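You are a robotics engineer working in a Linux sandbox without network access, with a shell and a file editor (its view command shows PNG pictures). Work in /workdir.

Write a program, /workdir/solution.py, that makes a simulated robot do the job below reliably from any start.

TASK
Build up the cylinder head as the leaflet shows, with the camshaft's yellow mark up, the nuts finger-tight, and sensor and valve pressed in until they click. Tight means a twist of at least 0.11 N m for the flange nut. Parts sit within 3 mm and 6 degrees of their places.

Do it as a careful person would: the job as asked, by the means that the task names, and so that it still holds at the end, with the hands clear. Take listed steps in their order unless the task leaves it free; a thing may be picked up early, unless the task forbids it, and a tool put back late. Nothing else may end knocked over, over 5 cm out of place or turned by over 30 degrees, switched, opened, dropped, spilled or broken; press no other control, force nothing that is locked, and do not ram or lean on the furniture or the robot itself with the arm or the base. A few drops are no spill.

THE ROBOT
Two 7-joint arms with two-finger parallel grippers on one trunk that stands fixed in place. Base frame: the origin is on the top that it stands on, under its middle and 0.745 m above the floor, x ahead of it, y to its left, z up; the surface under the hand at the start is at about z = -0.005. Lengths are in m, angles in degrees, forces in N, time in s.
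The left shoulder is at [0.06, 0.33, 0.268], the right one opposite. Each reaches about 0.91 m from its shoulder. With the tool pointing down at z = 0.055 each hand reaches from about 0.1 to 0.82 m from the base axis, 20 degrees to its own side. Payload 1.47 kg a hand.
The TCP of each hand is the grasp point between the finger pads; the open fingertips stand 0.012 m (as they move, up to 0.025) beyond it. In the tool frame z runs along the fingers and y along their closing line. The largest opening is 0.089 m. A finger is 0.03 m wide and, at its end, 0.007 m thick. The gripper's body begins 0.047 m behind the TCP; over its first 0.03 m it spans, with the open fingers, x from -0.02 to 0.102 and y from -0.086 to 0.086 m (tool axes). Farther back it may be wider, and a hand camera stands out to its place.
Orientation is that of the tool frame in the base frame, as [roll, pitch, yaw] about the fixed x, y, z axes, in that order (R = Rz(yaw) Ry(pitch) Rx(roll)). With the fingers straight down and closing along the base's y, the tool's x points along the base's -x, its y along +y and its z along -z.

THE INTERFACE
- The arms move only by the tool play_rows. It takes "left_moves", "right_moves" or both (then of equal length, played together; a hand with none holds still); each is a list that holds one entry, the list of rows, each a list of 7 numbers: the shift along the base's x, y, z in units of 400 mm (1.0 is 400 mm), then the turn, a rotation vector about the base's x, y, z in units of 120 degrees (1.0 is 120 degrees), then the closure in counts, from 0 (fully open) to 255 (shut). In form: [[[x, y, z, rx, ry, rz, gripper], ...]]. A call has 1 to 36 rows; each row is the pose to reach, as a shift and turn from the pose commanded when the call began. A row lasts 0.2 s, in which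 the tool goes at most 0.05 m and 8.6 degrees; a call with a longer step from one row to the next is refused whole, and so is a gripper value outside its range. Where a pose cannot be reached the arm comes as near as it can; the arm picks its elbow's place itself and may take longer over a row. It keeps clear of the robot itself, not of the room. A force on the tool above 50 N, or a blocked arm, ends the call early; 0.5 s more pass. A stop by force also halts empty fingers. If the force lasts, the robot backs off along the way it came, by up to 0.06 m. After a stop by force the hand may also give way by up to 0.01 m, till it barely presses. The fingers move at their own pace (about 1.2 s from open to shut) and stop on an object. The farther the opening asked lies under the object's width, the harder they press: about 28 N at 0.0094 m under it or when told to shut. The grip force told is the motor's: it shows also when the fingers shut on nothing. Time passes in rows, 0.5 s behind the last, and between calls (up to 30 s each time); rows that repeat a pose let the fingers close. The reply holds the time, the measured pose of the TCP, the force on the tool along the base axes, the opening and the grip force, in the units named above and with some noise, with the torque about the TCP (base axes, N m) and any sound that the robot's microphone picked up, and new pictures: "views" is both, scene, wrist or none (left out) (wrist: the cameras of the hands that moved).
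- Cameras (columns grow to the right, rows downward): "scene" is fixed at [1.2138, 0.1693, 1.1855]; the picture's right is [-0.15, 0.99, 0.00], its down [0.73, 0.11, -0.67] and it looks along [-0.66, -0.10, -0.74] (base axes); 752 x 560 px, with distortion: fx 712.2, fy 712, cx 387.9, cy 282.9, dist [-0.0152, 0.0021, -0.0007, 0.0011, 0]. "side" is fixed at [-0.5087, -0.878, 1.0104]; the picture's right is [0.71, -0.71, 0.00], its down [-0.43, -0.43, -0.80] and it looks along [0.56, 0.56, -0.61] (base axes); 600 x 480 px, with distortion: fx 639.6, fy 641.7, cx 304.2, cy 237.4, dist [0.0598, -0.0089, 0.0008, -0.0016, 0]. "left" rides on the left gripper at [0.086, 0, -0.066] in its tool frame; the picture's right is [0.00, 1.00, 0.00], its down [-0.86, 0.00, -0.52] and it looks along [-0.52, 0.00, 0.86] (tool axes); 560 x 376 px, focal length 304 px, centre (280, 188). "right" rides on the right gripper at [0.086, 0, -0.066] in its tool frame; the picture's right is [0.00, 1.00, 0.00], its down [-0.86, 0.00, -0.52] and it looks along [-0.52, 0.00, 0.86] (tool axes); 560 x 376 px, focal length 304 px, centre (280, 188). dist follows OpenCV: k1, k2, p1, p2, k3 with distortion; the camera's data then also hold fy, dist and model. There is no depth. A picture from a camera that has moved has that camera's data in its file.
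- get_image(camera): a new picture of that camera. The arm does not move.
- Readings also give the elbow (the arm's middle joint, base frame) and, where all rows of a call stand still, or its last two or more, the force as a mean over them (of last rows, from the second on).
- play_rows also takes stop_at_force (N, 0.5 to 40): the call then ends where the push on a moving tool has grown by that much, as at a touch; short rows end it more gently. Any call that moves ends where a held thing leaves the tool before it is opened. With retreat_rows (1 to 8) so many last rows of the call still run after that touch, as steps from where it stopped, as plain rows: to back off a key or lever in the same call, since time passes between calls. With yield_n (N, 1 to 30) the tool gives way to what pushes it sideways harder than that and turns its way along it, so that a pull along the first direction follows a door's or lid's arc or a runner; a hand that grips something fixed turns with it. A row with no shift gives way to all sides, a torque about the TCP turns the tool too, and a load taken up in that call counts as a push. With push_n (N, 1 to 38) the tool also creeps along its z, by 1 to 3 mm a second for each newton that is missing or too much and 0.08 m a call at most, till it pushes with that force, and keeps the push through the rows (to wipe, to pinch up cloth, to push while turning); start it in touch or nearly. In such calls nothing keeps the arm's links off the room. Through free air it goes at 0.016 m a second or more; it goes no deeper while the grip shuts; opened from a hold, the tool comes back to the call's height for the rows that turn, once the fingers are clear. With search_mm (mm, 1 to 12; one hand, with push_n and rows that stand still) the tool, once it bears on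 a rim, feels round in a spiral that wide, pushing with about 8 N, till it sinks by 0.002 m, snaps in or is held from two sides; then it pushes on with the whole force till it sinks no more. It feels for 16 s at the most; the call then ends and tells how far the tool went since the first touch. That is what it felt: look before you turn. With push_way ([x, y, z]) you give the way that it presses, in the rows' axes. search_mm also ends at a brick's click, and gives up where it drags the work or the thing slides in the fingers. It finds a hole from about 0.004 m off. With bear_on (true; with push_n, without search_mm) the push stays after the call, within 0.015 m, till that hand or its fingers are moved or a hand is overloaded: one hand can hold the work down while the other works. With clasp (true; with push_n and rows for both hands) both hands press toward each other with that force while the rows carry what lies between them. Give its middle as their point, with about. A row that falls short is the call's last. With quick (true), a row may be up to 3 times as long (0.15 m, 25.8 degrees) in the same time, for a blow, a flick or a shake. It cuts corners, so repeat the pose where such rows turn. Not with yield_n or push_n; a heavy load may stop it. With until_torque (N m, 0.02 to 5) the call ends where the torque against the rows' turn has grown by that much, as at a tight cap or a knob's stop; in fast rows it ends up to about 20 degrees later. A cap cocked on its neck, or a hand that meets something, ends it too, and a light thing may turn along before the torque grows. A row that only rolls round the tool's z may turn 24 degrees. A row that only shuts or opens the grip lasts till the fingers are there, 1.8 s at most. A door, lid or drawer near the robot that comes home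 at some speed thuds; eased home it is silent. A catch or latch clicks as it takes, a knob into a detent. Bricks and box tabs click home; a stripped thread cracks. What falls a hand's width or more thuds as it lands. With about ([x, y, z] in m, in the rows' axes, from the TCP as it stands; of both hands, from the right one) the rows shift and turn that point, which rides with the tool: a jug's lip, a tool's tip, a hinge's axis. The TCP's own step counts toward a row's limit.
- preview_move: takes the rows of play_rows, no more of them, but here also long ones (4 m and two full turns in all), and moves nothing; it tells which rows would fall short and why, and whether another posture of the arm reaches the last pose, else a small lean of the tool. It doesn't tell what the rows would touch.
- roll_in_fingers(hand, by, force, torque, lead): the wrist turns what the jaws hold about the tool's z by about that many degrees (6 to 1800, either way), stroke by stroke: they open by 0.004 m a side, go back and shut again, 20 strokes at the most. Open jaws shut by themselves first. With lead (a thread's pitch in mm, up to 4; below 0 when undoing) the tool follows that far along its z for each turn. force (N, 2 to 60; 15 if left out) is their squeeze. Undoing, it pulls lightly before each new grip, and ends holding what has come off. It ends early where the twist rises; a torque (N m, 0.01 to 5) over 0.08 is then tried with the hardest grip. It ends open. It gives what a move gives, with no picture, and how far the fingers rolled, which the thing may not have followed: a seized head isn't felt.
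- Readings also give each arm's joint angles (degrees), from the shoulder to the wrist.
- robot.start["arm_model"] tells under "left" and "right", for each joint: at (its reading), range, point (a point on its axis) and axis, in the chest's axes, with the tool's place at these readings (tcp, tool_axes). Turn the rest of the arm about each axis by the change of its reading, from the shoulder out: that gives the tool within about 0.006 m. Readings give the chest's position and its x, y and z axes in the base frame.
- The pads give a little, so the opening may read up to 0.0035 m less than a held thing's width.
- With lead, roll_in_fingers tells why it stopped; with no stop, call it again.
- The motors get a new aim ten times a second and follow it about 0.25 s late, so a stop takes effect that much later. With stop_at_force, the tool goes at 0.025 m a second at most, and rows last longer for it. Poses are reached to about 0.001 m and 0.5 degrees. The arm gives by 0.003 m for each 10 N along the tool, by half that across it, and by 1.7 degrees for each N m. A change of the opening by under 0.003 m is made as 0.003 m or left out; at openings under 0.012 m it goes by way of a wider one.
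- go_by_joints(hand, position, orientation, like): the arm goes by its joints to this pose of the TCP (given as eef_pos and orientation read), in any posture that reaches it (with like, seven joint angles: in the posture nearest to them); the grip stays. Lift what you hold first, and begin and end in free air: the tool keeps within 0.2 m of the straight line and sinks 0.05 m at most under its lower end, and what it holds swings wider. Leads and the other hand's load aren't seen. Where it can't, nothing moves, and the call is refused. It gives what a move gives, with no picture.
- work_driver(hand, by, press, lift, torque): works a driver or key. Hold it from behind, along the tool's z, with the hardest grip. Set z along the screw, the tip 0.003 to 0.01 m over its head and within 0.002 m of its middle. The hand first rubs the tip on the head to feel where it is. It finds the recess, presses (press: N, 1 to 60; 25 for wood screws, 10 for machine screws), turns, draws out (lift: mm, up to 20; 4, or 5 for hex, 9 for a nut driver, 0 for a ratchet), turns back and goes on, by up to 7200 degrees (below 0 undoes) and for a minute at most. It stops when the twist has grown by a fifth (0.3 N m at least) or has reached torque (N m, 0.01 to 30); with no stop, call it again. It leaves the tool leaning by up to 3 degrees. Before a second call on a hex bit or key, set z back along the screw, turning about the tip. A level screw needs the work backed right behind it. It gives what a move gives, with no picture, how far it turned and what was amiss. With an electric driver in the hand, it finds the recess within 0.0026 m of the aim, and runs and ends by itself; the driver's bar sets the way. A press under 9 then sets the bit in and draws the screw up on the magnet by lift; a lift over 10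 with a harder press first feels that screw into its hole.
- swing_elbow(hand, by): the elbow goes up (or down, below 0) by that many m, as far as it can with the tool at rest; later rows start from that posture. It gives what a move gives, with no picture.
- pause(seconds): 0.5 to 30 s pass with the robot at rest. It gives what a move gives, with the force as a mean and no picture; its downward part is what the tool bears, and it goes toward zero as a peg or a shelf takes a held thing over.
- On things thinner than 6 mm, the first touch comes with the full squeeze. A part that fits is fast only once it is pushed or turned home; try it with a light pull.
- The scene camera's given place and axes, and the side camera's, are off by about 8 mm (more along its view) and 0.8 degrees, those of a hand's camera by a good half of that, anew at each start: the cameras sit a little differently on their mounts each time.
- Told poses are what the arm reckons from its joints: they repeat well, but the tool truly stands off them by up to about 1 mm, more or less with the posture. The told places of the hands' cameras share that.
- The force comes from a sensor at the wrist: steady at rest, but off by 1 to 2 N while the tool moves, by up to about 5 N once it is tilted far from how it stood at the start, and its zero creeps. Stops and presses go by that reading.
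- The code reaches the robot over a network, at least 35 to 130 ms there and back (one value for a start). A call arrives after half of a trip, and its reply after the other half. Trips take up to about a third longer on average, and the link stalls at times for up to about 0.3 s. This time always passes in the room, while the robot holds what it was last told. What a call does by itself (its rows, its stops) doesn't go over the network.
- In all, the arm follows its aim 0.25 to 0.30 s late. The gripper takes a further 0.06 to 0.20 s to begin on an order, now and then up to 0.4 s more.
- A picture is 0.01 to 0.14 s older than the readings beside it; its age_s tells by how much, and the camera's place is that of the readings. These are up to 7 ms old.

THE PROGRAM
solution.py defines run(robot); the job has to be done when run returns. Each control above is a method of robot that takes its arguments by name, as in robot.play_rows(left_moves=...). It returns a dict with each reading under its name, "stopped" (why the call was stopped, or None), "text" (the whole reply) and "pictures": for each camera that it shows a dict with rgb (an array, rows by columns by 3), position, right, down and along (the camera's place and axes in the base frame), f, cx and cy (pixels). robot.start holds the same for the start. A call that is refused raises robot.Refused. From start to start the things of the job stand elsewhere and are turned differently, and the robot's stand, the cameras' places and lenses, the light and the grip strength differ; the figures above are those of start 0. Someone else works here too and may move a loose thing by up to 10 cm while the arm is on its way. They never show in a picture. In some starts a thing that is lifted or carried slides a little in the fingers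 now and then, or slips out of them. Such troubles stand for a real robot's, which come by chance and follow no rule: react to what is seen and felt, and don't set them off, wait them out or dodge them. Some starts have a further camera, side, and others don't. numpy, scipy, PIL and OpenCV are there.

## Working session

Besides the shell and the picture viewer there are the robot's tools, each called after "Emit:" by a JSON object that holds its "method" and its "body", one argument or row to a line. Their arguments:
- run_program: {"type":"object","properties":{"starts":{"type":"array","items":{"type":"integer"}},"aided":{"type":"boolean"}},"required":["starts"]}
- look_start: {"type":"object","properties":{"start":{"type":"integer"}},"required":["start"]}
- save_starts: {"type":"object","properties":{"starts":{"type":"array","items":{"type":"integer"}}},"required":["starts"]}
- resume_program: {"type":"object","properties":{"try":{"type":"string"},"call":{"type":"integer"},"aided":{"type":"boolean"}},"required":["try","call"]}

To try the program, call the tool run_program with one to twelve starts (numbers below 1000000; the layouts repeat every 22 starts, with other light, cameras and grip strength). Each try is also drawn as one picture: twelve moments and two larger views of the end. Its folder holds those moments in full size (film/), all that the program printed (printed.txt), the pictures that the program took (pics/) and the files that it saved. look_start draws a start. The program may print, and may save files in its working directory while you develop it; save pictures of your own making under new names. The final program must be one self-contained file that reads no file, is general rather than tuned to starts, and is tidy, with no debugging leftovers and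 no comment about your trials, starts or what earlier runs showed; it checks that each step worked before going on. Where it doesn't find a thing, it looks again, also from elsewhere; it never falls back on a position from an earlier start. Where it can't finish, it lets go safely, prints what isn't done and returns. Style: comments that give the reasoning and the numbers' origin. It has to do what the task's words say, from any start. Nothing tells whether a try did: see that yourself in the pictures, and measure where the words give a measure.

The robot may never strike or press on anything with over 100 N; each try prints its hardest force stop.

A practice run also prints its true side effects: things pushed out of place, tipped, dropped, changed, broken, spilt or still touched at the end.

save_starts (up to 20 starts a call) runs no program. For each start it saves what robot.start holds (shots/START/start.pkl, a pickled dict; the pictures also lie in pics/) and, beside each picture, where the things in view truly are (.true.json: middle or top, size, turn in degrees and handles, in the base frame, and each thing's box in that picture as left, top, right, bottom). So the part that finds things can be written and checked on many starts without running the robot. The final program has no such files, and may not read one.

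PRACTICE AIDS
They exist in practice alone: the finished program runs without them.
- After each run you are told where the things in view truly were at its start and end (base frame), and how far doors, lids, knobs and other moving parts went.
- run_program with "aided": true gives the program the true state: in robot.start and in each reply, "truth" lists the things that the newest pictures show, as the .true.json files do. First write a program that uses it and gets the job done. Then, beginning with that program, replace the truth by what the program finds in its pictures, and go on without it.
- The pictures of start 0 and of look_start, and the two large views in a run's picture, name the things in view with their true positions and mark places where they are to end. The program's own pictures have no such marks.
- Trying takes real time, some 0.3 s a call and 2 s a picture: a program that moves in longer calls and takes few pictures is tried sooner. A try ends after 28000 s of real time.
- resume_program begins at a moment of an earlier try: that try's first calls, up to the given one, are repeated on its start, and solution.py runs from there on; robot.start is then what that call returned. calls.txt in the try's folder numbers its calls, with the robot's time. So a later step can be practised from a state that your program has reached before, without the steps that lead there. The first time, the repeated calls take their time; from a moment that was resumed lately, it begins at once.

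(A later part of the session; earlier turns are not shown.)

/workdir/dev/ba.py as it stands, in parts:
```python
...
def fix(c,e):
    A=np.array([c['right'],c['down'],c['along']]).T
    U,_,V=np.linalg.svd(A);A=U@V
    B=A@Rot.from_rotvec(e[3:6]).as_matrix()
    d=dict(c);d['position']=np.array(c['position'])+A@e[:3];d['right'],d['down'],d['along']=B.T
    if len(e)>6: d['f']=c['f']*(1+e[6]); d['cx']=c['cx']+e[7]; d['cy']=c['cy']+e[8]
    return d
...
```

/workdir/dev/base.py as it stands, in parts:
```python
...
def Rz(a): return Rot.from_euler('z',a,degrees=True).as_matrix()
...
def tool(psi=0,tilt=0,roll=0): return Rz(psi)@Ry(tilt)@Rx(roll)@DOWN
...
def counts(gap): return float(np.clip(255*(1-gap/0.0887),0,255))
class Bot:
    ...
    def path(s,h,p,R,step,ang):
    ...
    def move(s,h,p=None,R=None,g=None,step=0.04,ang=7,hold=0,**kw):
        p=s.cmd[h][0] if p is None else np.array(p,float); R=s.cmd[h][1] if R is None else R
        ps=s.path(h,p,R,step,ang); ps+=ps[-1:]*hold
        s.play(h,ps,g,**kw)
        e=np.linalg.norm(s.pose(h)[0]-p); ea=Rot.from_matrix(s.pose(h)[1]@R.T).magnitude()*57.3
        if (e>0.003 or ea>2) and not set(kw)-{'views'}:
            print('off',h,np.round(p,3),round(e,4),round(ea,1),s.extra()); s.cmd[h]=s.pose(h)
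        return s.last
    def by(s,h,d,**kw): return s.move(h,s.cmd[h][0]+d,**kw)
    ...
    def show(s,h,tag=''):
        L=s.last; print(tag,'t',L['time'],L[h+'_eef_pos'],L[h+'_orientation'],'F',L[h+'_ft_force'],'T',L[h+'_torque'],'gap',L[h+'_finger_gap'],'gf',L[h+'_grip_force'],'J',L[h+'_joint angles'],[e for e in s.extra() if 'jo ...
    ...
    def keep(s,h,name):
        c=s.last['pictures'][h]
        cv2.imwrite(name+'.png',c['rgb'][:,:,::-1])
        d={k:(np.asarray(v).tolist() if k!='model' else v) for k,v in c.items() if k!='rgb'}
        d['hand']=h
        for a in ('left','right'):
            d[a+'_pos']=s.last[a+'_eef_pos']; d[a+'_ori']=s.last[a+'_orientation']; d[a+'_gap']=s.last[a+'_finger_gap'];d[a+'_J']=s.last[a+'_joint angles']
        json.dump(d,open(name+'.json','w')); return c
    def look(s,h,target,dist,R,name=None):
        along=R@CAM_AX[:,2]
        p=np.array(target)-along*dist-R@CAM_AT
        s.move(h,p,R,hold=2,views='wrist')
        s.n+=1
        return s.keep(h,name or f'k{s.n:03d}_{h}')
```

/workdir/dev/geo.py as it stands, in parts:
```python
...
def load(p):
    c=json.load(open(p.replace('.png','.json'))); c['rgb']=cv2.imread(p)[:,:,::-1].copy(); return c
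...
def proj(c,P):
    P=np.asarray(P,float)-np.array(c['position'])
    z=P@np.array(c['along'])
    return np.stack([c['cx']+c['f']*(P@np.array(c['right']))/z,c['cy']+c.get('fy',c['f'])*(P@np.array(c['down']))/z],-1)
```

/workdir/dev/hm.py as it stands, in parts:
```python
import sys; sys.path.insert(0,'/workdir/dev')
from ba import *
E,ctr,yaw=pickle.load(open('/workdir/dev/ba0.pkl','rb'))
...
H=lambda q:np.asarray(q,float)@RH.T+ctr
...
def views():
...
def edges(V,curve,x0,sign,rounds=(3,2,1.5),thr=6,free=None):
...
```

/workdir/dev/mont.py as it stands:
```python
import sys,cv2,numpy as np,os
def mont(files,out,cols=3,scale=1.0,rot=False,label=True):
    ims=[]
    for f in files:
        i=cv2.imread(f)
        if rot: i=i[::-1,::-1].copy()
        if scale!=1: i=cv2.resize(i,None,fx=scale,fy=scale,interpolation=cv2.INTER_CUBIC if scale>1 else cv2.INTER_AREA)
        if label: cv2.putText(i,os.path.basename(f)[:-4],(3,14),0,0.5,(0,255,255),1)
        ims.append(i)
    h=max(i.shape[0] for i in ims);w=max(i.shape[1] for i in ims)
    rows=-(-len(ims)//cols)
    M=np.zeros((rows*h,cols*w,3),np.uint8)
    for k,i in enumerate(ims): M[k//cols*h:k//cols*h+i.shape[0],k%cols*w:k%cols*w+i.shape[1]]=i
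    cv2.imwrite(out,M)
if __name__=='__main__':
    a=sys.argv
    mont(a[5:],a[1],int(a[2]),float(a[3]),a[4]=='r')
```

View /workdir/v/a.png

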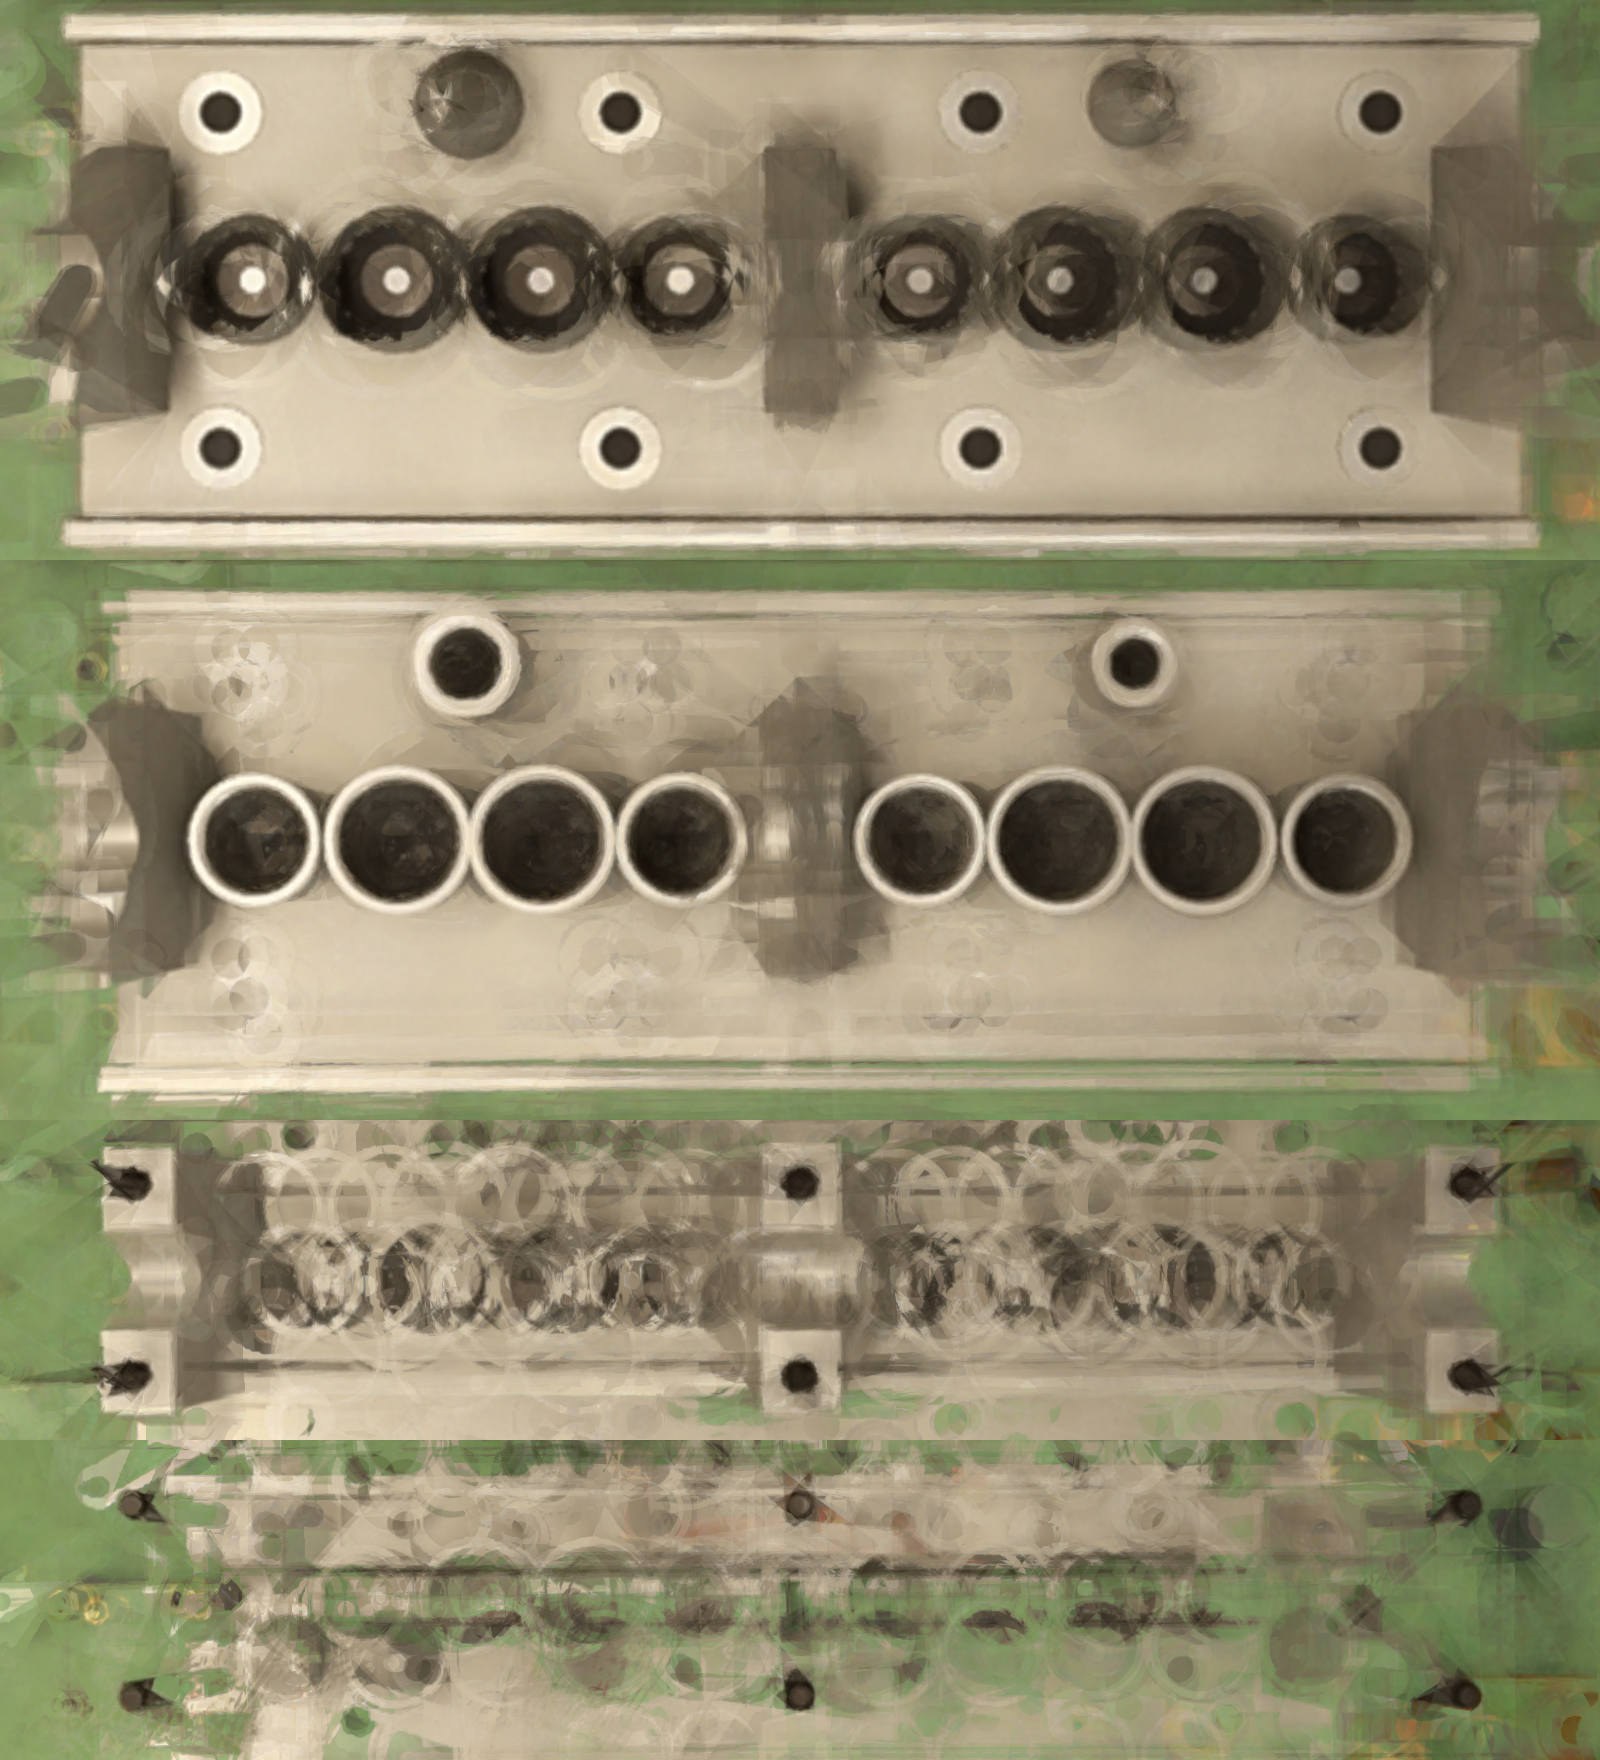

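```bash
cd /workdir; cat > dev/hm2.py <<'E'
import sys; sys.path.insert(0,'/workdir/dev')
from hm import *
V=views()
def poly(pts,n=8):
    P=[];T=[]
    for a,b in pts:
        a=np.array(a);b=np.array(b)
        for t in np.linspace(.1,.9,n): P.append(a+(b-a)*t);T.append((b-a)/np.linalg.norm(b-a))
    return np.array(P),np.array(T)
for y in(-.167,0,.167):
  def ped(x):
    y0,z,hw,xo,xi=x;L=[]
    for s in(-1,1):
        q=[(s*xi,y0-hw,z),(s*xo,y0-hw,z),(s*xo,y0+hw,z),(s*xi,y0+hw,z)]
        L+=[(q[i],q[(i+1)%4]) for i in range(4)]
    return poly(L)
  print('ped',edges(V,ped,[y,.042,.009,.033,.012],0,rounds=(3,2,1.5,1)))
  for x in(-.024,.024):
    def st(p,side):
        return None
    # stud sides
    def fit():
        p=np.array([x,y,.004])
        for w in (3,2,1.5):
            obs=[]
            for c in V:
                G=c.setdefault('g',c['rgb'].astype(np.float32).mean(2))
                def pts(p,c=c):
                    A=H([[p[0],p[1],z] for z in np.linspace(.048,.072,8)]);d=A[0]-c['position'];t=np.array([-d[1],d[0],0]);t/=np.linalg.norm(t)
                    return np.r_[A+t*p[2],A-t*p[2]],np.r_[[t]*8,[-t]*8]
                P,N=pts(p);uv=proj(c,P);n=proj(c,P+N*1e-4)-uv;n/=np.linalg.norm(n,axis=1,keepdims=True)
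                s=np.arange(-w-0.5,w+0.51,0.25);q=(uv[:,None]+s[None,:,None]*n[:,None]).astype(np.float32)
                I=cv2.remap(G,q[...,0],q[...,1],cv2.INTER_CUBIC,borderValue=0);D=I[:,4:]-I[:,:-4];k=D.argmax(1);ok=(D.max(1)>15)&(k>0)&(k<D.shape[1]-1)
                obs.append((c,ok,n,uv+n*s[2:-2][k][:,None],pts))
            p=least_squares(lambda p:np.concatenate([((proj(c,f(p)[0])-m)*n).sum(1)[ok] for c,ok,n,m,f in obs]),p,loss='cauchy',f_scale=.3,x_scale=.001).x
        return p
    print('  stud',fit(), edges(V,circ,[x,y,.0775,.003],0,rounds=(2,1.5,1))[0])
# side views of the camshaft on its cradle
cs=[c for c in V]
def strip(V,c0,yaw,res=0.00025):
    R=Rot.from_euler('z',yaw,degrees=True).as_matrix()
    X,Y=np.meshgrid(np.arange(-.04,.04,res),np.arange(-.21,.21,res),indexing='ij');A=[]
    for c in V:
        uv=proj(c,np.stack([X,Y,0*X],-1)@R.T+c0).astype(np.float32)
        A.append(cv2.remap(c['rgb'],uv[...,0],uv[...,1],cv2.INTER_CUBIC))
    return np.vstack(A)
W=[fix(load(f'/workdir/runs/003_start0/pics/0{k}_right.png'),E['right']) for k in(17,26,27,28)]+[V[0],V[5]]
cv2.imwrite('/workdir/v/a.png',strip(W,np.array([.108,.014,.034]),-6)[:,:,::-1])
E
python3 dev/hm2.py 2>&1 | grep -v Warn
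```

```text
ped (array([-0.167 ,  0.0419,  0.0092,  0.0332,  0.0126]), 789, np.float64(0.24))
  stud [-0.0239 -0.167   0.0038] [-0.024  -0.167   0.0778  0.0028]
  stud [ 0.0241 -0.167   0.0037] [ 0.024  -0.167   0.0778  0.0028]
ped (array([-0.    ,  0.042 ,  0.0091,  0.0331,  0.0126]), 1176, np.float64(0.25))
  stud [-0.024  -0.      0.0038] [-0.024  -0.      0.0778  0.0028]
  stud [ 0.0239 -0.0001  0.0038] [ 0.024  -0.0001  0.0778  0.0028]
ped (array([0.1669, 0.0421, 0.0091, 0.0331, 0.0126]), 744, np.float64(0.24))
  stud [-0.0241  0.1669  0.0039] [-0.024   0.167   0.078   0.0028]
  stud [0.0239 0.1669 0.0038] [0.0239 0.1669 0.0781 0.0028]
```

View /workdir/v/a.png

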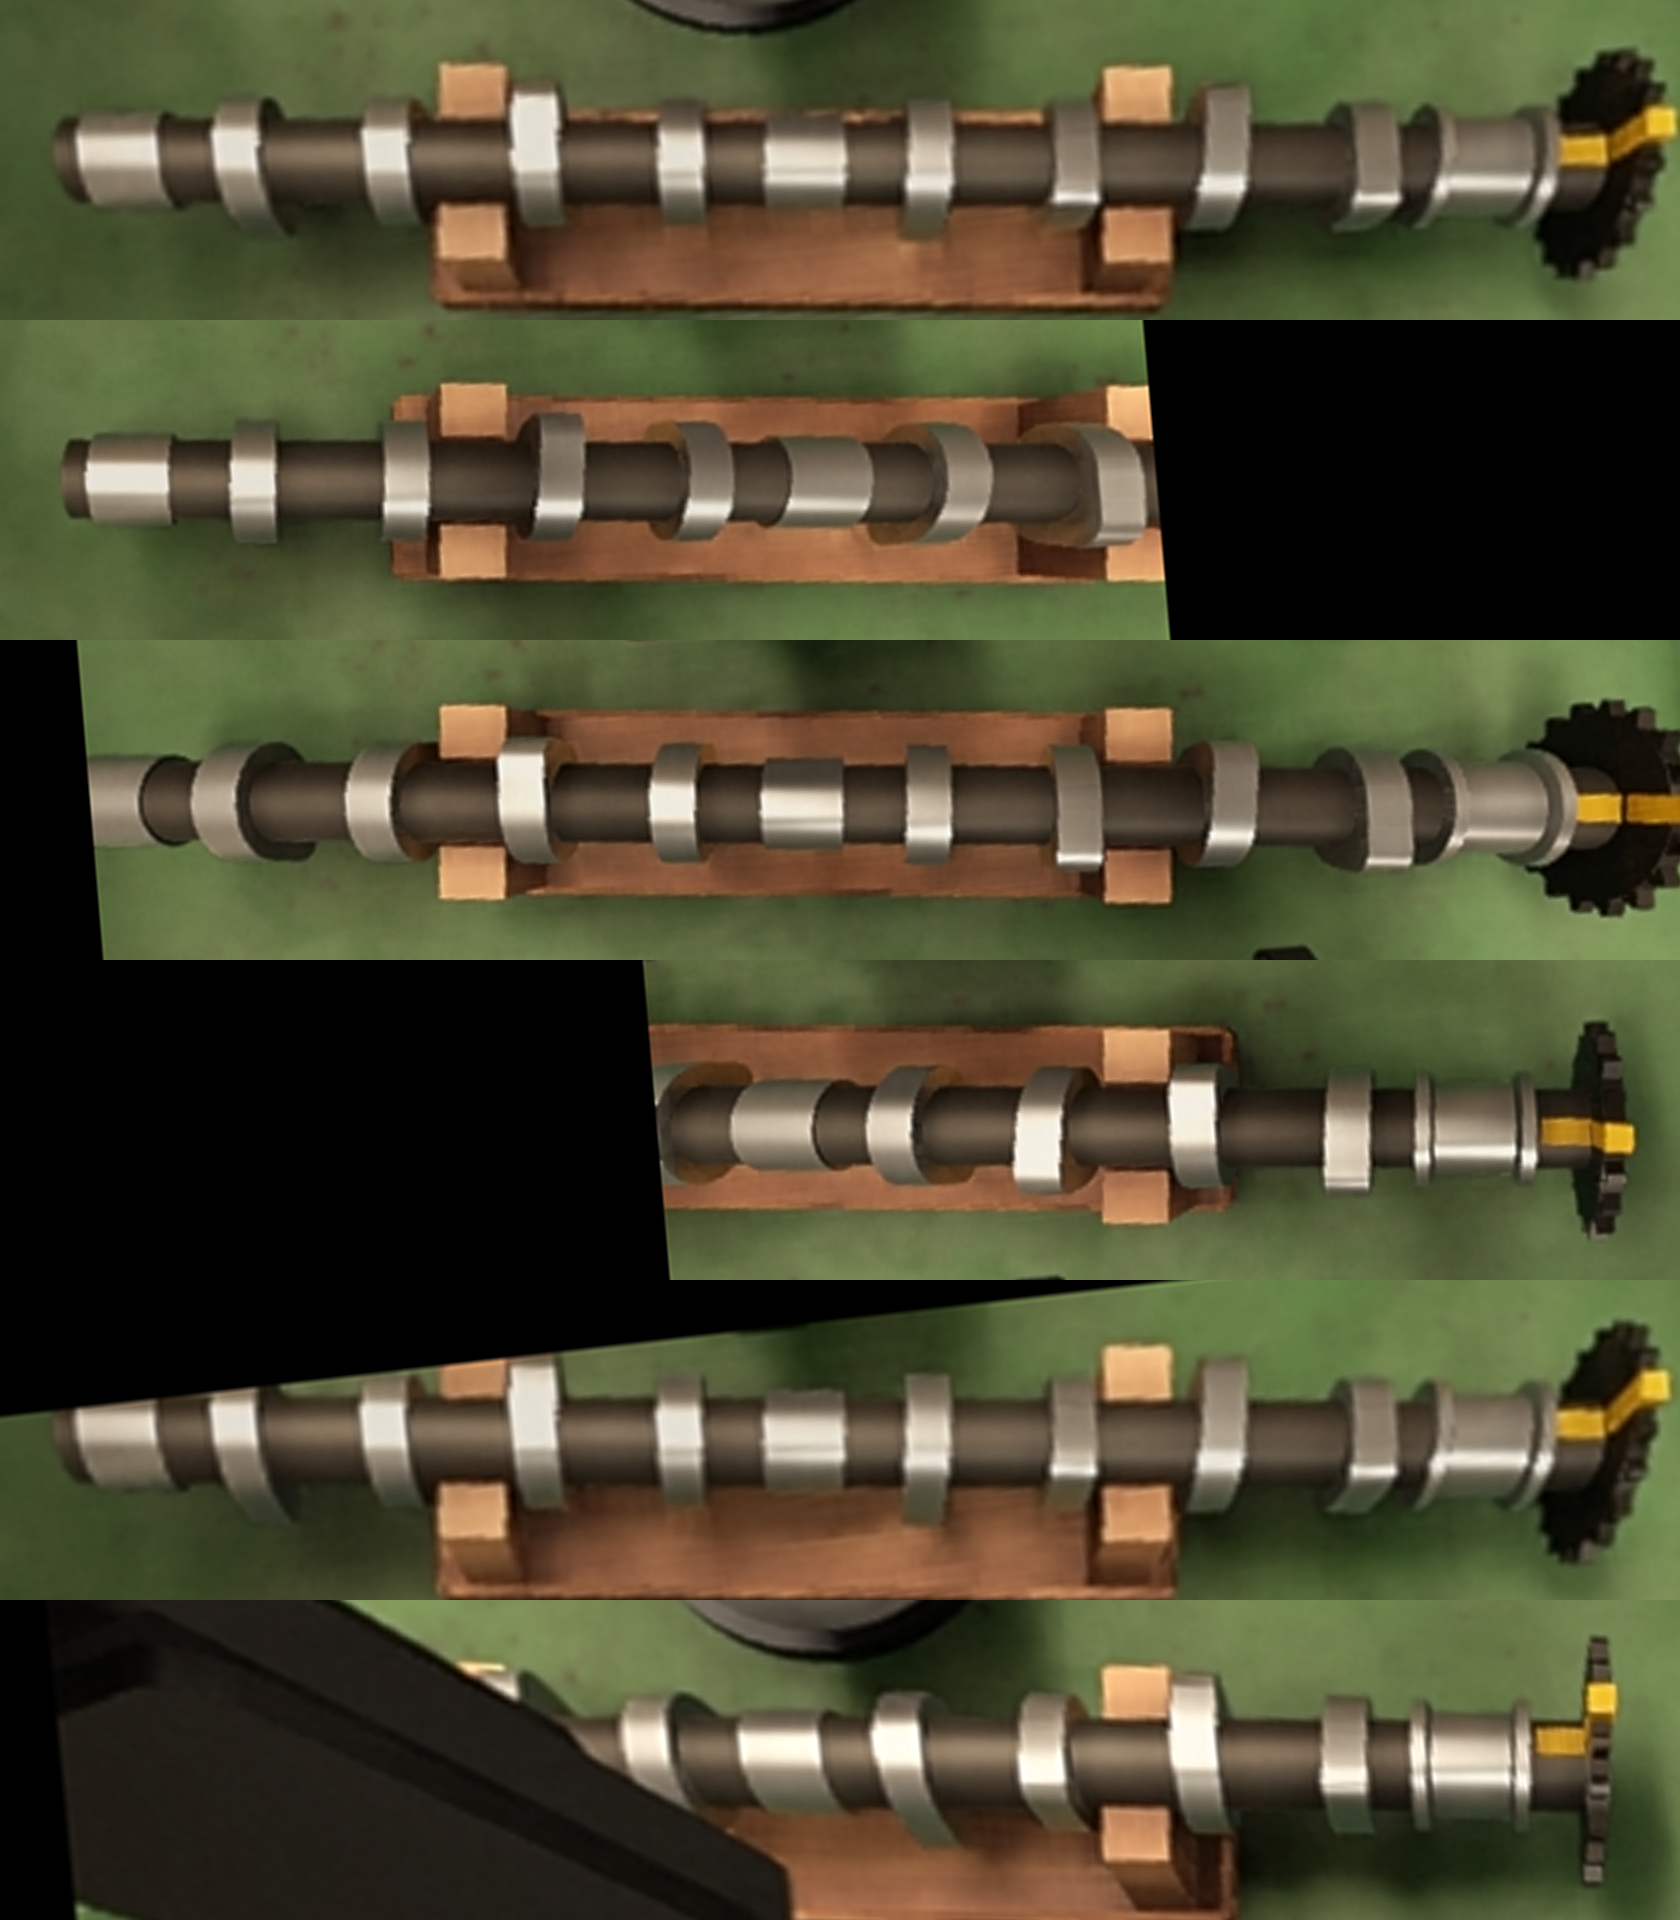

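```bash
cd /workdir
cat >> dev/base.py <<'E'
HC=np.array([0.3081,-0.0041,0.0935]); HY=-2.605; TZ=-0.005
def H(q): return Rz(HY)@np.array(q,float)+HC
def tip(gap): return float(np.interp(gap,[0,.016,.03,.047,.068,.0887],[.0243,.0252,.0245,.0232,.019,.012]))
def carry(b,h,p,R,z=0.23,**kw):
    p0=b.cmd[h][0]
    b.move(h,[p0[0],p0[1],max(z,p0[2])])
    b.move(h,[p[0],p[1],z],R)
    b.move(h,p,**kw)
E
cat > dev/x3.py <<'E'
def run(robot):
    b=Bot(robot); h='left'
    b.move('right',[0.3,-0.35,0.38],tool(-90))
    inl=[(0.353,0.438),(0.509,0.204),(0.244,0.266)]
    exh=[(0.234,0.34),(0.29,0.315),(0.259,0.554),(0.243,0.401)]
    jobs=[(inl[0],-.101,.03,90),(inl[1],-.065,.03,90),(inl[2],.065,.03,90),(exh[2],-.137,.026,90),(exh[3],-.03,.026,90),(exh[1],.03,.026,90),(exh[0],.137,.026,90)]
    for k,(p,y,d,psi) in enumerate(jobs):
        z=TZ+0.026-0.010+tip(d)
        R=tool(psi+(180 if k==2 else 0)+(90 if k in(3,4,5,6) and 0 else 0))
        b.g[h]=counts(d+0.016)
        carry(b,h,[*p,z+0.03],R,hold=1,views='wrist' if k<1 else 'none')
        b.move(h,[*p,z],stop_at_force=5)
        b.move(h,g=255,hold=1); b.show(h,'grip')
        t=H([0,y,0.014+0.016+tip(d)])
        carry(b,h,t+[0,0,0.02],tool(90+HY),hold=2,views='wrist' if k in(0,3) else 'none')
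        if k in(0,3): b.keep(h,f'above{k}')
        b.move(h,t+[0,0,0.003],hold=1); b.show(h,'near')
        b.move(h,t-[0,0,0.0155],stop_at_force=6,step=0.002); b.show(h,f'in (rim at {t[2]:.4f})')
        b.move(h,g=counts(d+0.012),hold=2)
        b.by(h,[0,0,0.04],hold=1,views='wrist'); b.keep(h,f'after{k}')
    b.move(h,[0.3,0.1,0.25])
    b.look(h,H([0,0,0.02]),0.25,tool(0),'all')
E
cat dev/base.py dev/x3.py > solution.py; cat > dev/last.sh <<'E'
R=$(ls -d /workdir/runs/* | sort | tail -1); echo $R
E
```

```text
(no output)
```

Emit:
{"method": "run_program", "body": {
  "starts": [0],
  "aided": true
}}

```text
start 0: the program ran to its end; ended at 179 s after 89 calls; force stops 0; side effects: none; picture: runs/006_start0/film.png
truly, at the start (base frame, m): exhaust tappet middle [0.234, 0.34, 0.008], turned -69.0 degrees; inlet tappet middle [0.353, 0.438, 0.008], turned -10.0 degrees; inlet tappet middle [0.509, 0.204, 0.008], turned 87.0 degrees; exhaust tappet middle [0.29, 0.315, 0.008], turned 175.0 degrees; exhaust tappet middle [0.259, 0.554, 0.008], turned -17.0 degrees; inlet tappet middle [0.538, 0.354, 0.008], turned 62.0 degrees; inlet tappet middle [0.244, 0.266, 0.008], turned 120.0 degrees; exhaust tappet middle [0.243, 0.401, 0.008], turned -116.0 degrees; camshaft middle [0.108, 0.014, 0.034], turned -96.0 degrees; bearing cap middle [0.505, -0.094, 0.008], turned 160.0 degrees; bearing cap middle [0.176, -0.196, 0.008], turned 164.0 degrees; bearing cap middle [0.241, -0.265, 0.008], turned -153.0 degrees; flange nut middle [0.439, -0.03, 0.001], turned -34.0 degrees; flange nut middle [0.352, -0.484, 0.001], turned -48.0 degrees; flange nut middle [0.17, -0.403, 0.001], turned 45.0 degrees; flange nut middle [0.299, -0.314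, 0.001], turned -20.0 degrees
truly, at the end (base frame, m): exhaust tappet middle [0.314, 0.133, 0.106], turned -77.0 degrees; inlet tappet middle [0.303, -0.105, 0.106], turned -13.0 degrees; inlet tappet middle [0.305, -0.069, 0.106], turned 84.0 degrees; exhaust tappet middle [0.309, 0.028, 0.116], turned 172.0 degrees; exhaust tappet middle [0.302, -0.141, 0.106], turned -19.0 degrees; inlet tappet middle [0.538, 0.354, 0.008], turned 62.0 degrees; inlet tappet middle [0.311, 0.063, 0.116], turned -60.0 degrees; exhaust tappet middle [0.306, -0.034, 0.106], turned -119.0 degrees; camshaft middle [0.108, 0.014, 0.034], turned -96.0 degrees; bearing cap middle [0.505, -0.094, 0.008], turned 160.0 degrees; bearing cap middle [0.176, -0.196, 0.008], turned 164.0 degrees; bearing cap middle [0.241, -0.265, 0.008], turned -153.0 degrees; flange nut middle [0.439, -0.03, 0.001], turned -34.0 degrees; flange nut middle [0.352, -0.484, 0.001], turned -48.0 degrees; flange nut middle [0.17, -0.403, 0.001], turned 45.0 degrees; flange nut middle [0.299, -0.314, 0.001], turned -20.0 degrees
, 0.05, 0.0] gap 0.0255 gf 28.2 J [91.1, 18.3, -30.9, 109.6, 11.2, 55.1, -37.3] []
in (rim at 0.1482) t 102.7 [0.3016, -0.142, 0.1346] [-179.9, 0.1, -92.4] F [-0.2, 0.9, 4.0] T [0.04, 0.07, 0.01] gap 0.0255 gf 27.7 J [90.5, 19.7, -30.1, 110.7, 12.1, 52.7, -37.9] []
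grip t 115.7 [0.2421, 0.4001, 0.0363] [180.0, -0.2, -89.7] F [0.6, -0.2, 0.8] T [0.01, 0.11, 0.0] gap 0.0258 gf 27.8 J [31.1, -93.3, -85.3, 176.5, -85.3, 93.5, -62.1] []
near t 123.2 [0.3061, -0.0345, 0.1512] [-179.6, -0.1, -92.4] F [0.8, 0.0, 0.2] T [0.0, 0.12, 0.0] gap 0.0258 gf 27.7 J [93.8, -0.2, -37.7, 130.7, -0.5, 49.1, -36.0] []
in (rim at 0.1482) t 125.9 [0.3064, -0.035, 0.1344] [-179.7, -0.2, -92.4] F [0.0, 0.9, 3.8] T [0.02, 0.14, 0.0] gap 0.0258 gf 28.1 J [93.3, 2.0, -37.4, 131.7, 1.5, 46.3, -37.5] []
grip t 139.6 [0.2893, 0.3148, 0.0366] [-180.0, 0.1, -89.7] F [0.7, 0.0, 0.4] T [-0.02, 0.09, 0.01] gap 0.0255 gf 27.7 J [61.0, -55.9, -77.2, 170.8, -71.6, 58.4, -39.2] []
near t 147.8 [0.3092, 0.0256, 0.1513] [-179.9, -0.1, -92.1] F [1.0, 0.2, 0.3] T [-0.04, 0.16, 0.01] gap 0.0255 gf 27.8 J [95.7, -11.9, -44.2, 139.6, -11.0, 49.3, -32.8] []
stopped stopped in row 3 (left hand): the force on the tool changed by as much as was asked; the commanded pose now lies on the row's line, as far along as the tool got
in (rim at 0.1482) t 149.1 [0.3091, 0.0255, 0.1492] [-179.9, -0.1, -92.1] F [1.2, 0.4, 0.7] T [-0.01, 0.18, 0.01] gap 0.0255 gf 27.7 J [95.6, -11.6, -44.2, 139.8, -10.8, 48.9, -33.0] ["stopped in row 3 (left hand): the force on the tool changed by as much as was asked; the commanded pose now lies on the row's line, as far along as the tool got"]
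grip t 161.3 [0.2349, 0.3399, 0.0361] [-179.9, 0.0, -90.5] F [0.1, 0.0, 1.3] T [-0.02, 0.04, 0.0] gap 0.0258 gf 27.3 J [41.2, -107.4, -90.2, 181.0, -89.9, 107.3, -48.3] []
near t 169.2 [0.3147, 0.133, 0.1509] [-179.7, 0.0, -92.7] F [0.5, 0.3, 0.2] T [-0.05, 0.08, 0.0] gap 0.0258 gf 27.8 J [96.1, -40.6, -55.8, 150.7, -38.2, 61.1, -24.1] []
stopped stopped in row 5 (left hand): the force on the tool changed by as much as was asked; the commanded pose now lies on the row's line, as far along as the tool got
in (rim at 0.1482) t 170.8 [0.3141, 0.1324, 0.1481] [-179.8, 0.1, -92.8] F [0.4, 0.0, 0.9] T [0.02, 0.16, 0.01] gap 0.0258 gf 28.0 J [96.2, -40.1, -56.1, 150.9, -38.2, 60.4, -24.1] ["stopped in row 5 (left hand): the force on the tool changed by as much as was asked; the commanded pose now lies on the row's line, as far along as the tool got"]
```

```bash
cd /workdir; R=runs/006_start0; cut -c1-200 $R/printed.txt; python3 dev/mont.py v/a.png 3 1 n $R/above0.png $R/after0.png $R/after2.png $R/above3.png $R/after5.png $R/all.png
```

```text
grip t 13.7 [0.3526, 0.4381, 0.0354] [-179.9, 0.1, -89.8] F [0.0, -0.4, 0.7] T [0.04, 0.02, 0.0] gap 0.0292 gf 27.7 J [54.9, -23.2, -83.7, 158.3, -45.9, 33.0, -77.2] []
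near t 23.0 [0.3037, -0.1055, 0.1507] [180.0, 0.1, -92.6] F [0.1, -0.1, -0.1] T [0.02, 0.02, 0.0] gap 0.0292 gf 27.5 J [69.1, 10.7, -8.7, 117.2, 2.0, 52.3, -33.3] []
stopped stopped in row 5 (left hand): the force on the tool changed by as much as was asked; the commanded pose now lies on the row's line, as far along as the tool got
in (rim at 0.1480) t 24.7 [0.3038, -0.1048, 0.147] [179.9, 0.1, -92.5] F [0.3, 0.0, 0.0] T [0.0, 0.05, 0.0] gap 0.0292 gf 28.1 J [68.9, 10.9, -8.6, 117.6, 2.1, 51.8, -33.3] ["stopped in row 5 (left ha
grip t 37.3 [0.5086, 0.2038, 0.0359] [-179.9, -0.1, -90.1] F [0.4, -0.2, 0.8] T [0.02, 0.05, 0.0] gap 0.0299 gf 28.2 J [42.6, 20.2, -26.5, 129.1, 16.4, 33.6, -86.3] []
near t 44.0 [0.3043, -0.0691, 0.1516] [-179.8, -0.2, -92.4] F [0.3, 0.4, -0.2] T [-0.06, 0.05, 0.0] gap 0.0299 gf 27.8 J [61.1, 4.8, -2.6, 124.6, 0.2, 50.3, -34.0] []
in (rim at 0.1480) t 46.7 [0.3046, -0.0693, 0.1339] [-179.9, -0.2, -92.4] F [0.4, 0.5, 2.7] T [0.04, 0.14, -0.01] gap 0.0299 gf 27.4 J [60.8, 6.5, -2.4, 125.6, 0.3, 47.6, -34.2] []
grip t 63.6 [0.2436, 0.266, 0.0363] [-180.0, -0.1, 90.0] F [0.3, 0.1, 0.6] T [0.0, 0.06, 0.01] gap 0.0296 gf 27.6 J [47.8, -40.8, -49.0, 180.9, -49.9, 40.3, 138.9] []
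near t 74.7 [0.3109, 0.0601, 0.1518] [179.9, -0.1, -92.9] F [0.3, -0.1, -0.1] T [0.0, 0.05, 0.0] gap 0.0296 gf 27.7 J [130.6, -58.6, -72.2, 139.5, -56.5, 76.8, -1.7] []
stopped stopped in row 4 (left hand): the force on the tool changed by as much as was asked; the commanded pose now lies on the row's line, as far along as the tool got
in (rim at 0.1480) t 76.1 [0.311, 0.0609, 0.1485] [179.9, 0.0, -92.9] F [0.5, 0.8, 0.5] T [0.03, 0.08, 0.0] gap 0.0296 gf 27.9 J [130.5, -58.4, -72.6, 139.8, -56.7, 76.3, -1.8] ["stopped in row 4 (lef
grip t 89.0 [0.2588, 0.5531, 0.0363] [-179.8, 0.0, -89.8] F [0.3, 0.2, 0.6] T [-0.03, 0.06, 0.0] gap 0.0255 gf 27.7 J [30.8, -96.9, -86.4, 156.0, -89.5, 97.6, -83.2] []
near t 100.0 [0.3013, -0.1415, 0.1515] [180.0, 0.1, -92.4] F [0.4, 0.1, 0.0] T [-0.02, 0.05, 0.0] gap 0.0255 gf 28.2 J [91.1, 18.3, -30.9, 109.6, 11.2, 55.1, -37.3] []
in (rim at 0.1482) t 102.7 [0.3016, -0.142, 0.1346] [-179.9, 0.1, -92.4] F [-0.2, 0.9, 4.0] T [0.04, 0.07, 0.01] gap 0.0255 gf 27.7 J [90.5, 19.7, -30.1, 110.7, 12.1, 52.7, -37.9] []
grip t 115.7 [0.2421, 0.4001, 0.0363] [180.0, -0.2, -89.7] F [0.6, -0.2, 0.8] T [0.01, 0.11, 0.0] gap 0.0258 gf 27.8 J [31.1, -93.3, -85.3, 176.5, -85.3, 93.5, -62.1] []
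near t 123.2 [0.3061, -0.0345, 0.1512] [-179.6, -0.1, -92.4] F [0.8, 0.0, 0.2] T [0.0, 0.12, 0.0] gap 0.0258 gf 27.7 J [93.8, -0.2, -37.7, 130.7, -0.5, 49.1, -36.0] []
in (rim at 0.1482) t 125.9 [0.3064, -0.035, 0.1344] [-179.7, -0.2, -92.4] F [0.0, 0.9, 3.8] T [0.02, 0.14, 0.0] gap 0.0258 gf 28.1 J [93.3, 2.0, -37.4, 131.7, 1.5, 46.3, -37.5] []
grip t 139.6 [0.2893, 0.3148, 0.0366] [-180.0, 0.1, -89.7] F [0.7, 0.0, 0.4] T [-0.02, 0.09, 0.01] gap 0.0255 gf 27.7 J [61.0, -55.9, -77.2, 170.8, -71.6, 58.4, -39.2] []
near t 147.8 [0.3092, 0.0256, 0.1513] [-179.9, -0.1, -92.1] F [1.0, 0.2, 0.3] T [-0.04, 0.16, 0.01] gap 0.0255 gf 27.8 J [95.7, -11.9, -44.2, 139.6, -11.0, 49.3, -32.8] []
stopped stopped in row 3 (left hand): the force on the tool changed by as much as was asked; the commanded pose now lies on the row's line, as far along as the tool got
in (rim at 0.1482) t 149.1 [0.3091, 0.0255, 0.1492] [-179.9, -0.1, -92.1] F [1.2, 0.4, 0.7] T [-0.01, 0.18, 0.01] gap 0.0255 gf 27.7 J [95.6, -11.6, -44.2, 139.8, -10.8, 48.9, -33.0] ["stopped in row 
grip t 161.3 [0.2349, 0.3399, 0.0361] [-179.9, 0.0, -90.5] F [0.1, 0.0, 1.3] T [-0.02, 0.04, 0.0] gap 0.0258 gf 27.3 J [41.2, -107.4, -90.2, 181.0, -89.9, 107.3, -48.3] []
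near t 169.2 [0.3147, 0.133, 0.1509] [-179.7, 0.0, -92.7] F [0.5, 0.3, 0.2] T [-0.05, 0.08, 0.0] gap 0.0258 gf 27.8 J [96.1, -40.6, -55.8, 150.7, -38.2, 61.1, -24.1] []
stopped stopped in row 5 (left hand): the force on the tool changed by as much as was asked; the commanded pose now lies on the row's line, as far along as the tool got
in (rim at 0.1482) t 170.8 [0.3141, 0.1324, 0.1481] [-179.8, 0.1, -92.8] F [0.4, 0.0, 0.9] T [0.02, 0.16, 0.01] gap 0.0258 gf 28.0 J [96.2, -40.1, -56.1, 150.9, -38.2, 60.4, -24.1] ["stopped in row 5 
```

View /workdir/v/a.png

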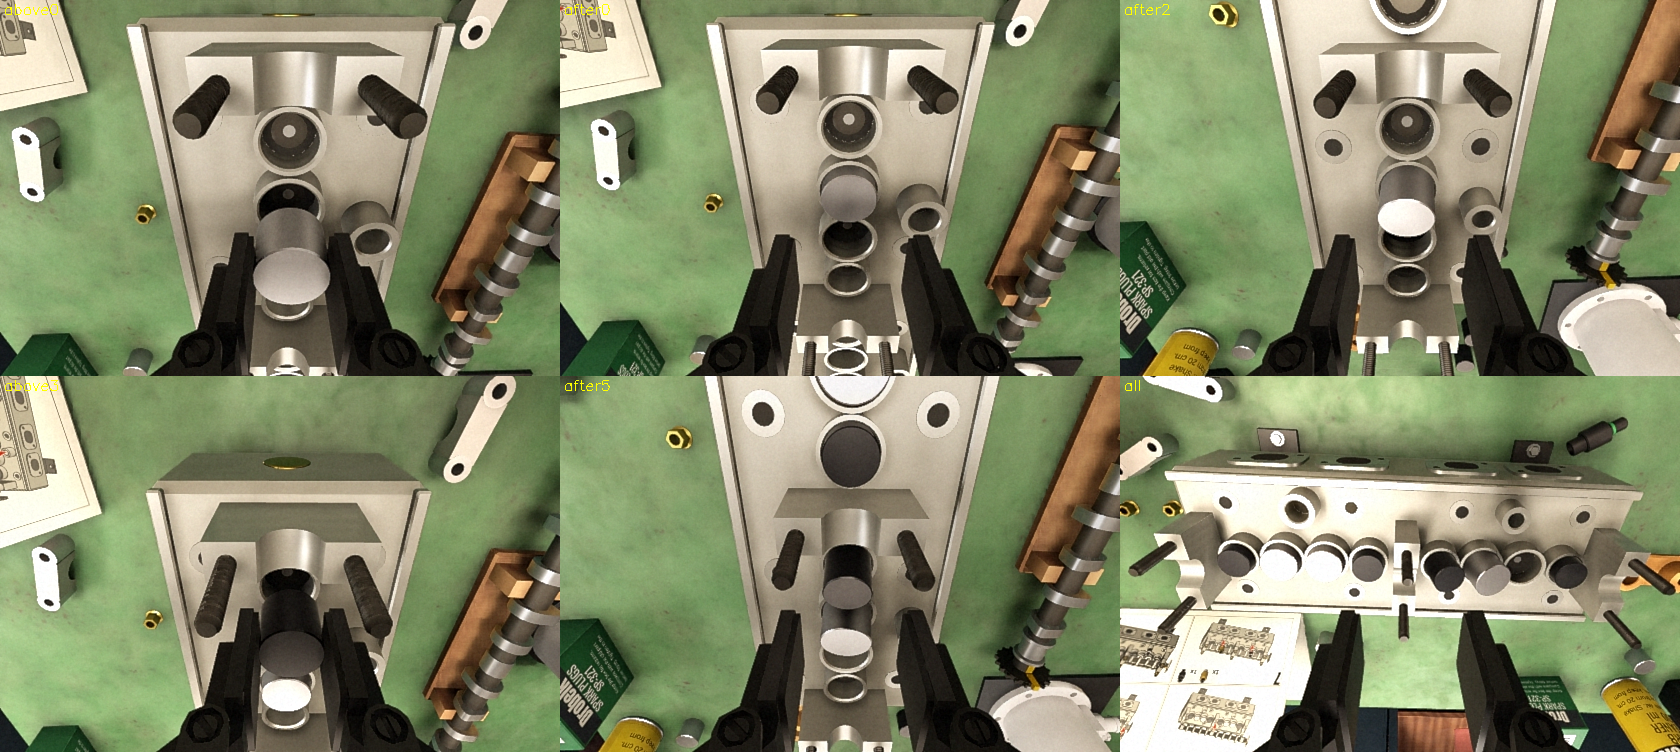

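```bash
cd /workdir
grep -n -E " (74.7|76.1|178|179)" runs/006_start0/calls.txt; tail -3 runs/006_start0/calls.txt
cat > dev/x4.py <<'E'
def run(robot):
    b=Bot(robot); h='left'; b.g[h]=255
    r=robot.preview_move(left_moves=[[[0,0,.25,0,0,0,255],[-.5,.6,.25,0,0,0,255],[-.5,.6,-.25,0,0,0,255],[1.5,-1.6,-.25,0,0,0,255]]]); print({k:v for k,v in r.items()})
    t=H([0,.065,0.014+0.016+tip(.03)])
    for off in ((0,0),(0.001,0),(0,-0.0015),(-0.0015,0.001),(0.002,0.002)):
        b.move(h,[t[0]+off[0],t[1]+off[1],t[2]+0.003],tool(90+HY),hold=1); b.show(h,f'near {off}')
        b.move(h,hold=1,push_n=8,search_mm=4); b.show(h,'search')
        b.by(h,[0,0,0.02],step=0.005); b.show(h,'out')
    b.move(h,views='wrist'); b.keep(h,'end')
E
cat dev/base.py dev/x4.py > solution.py
```

```text
36:36 74.7 s play_rows
37:37 76.1 s play_rows
89:89 178.6 s play_rows
87 173.7 s play_rows
88 174.9 s play_rows
89 178.6 s play_rows
```

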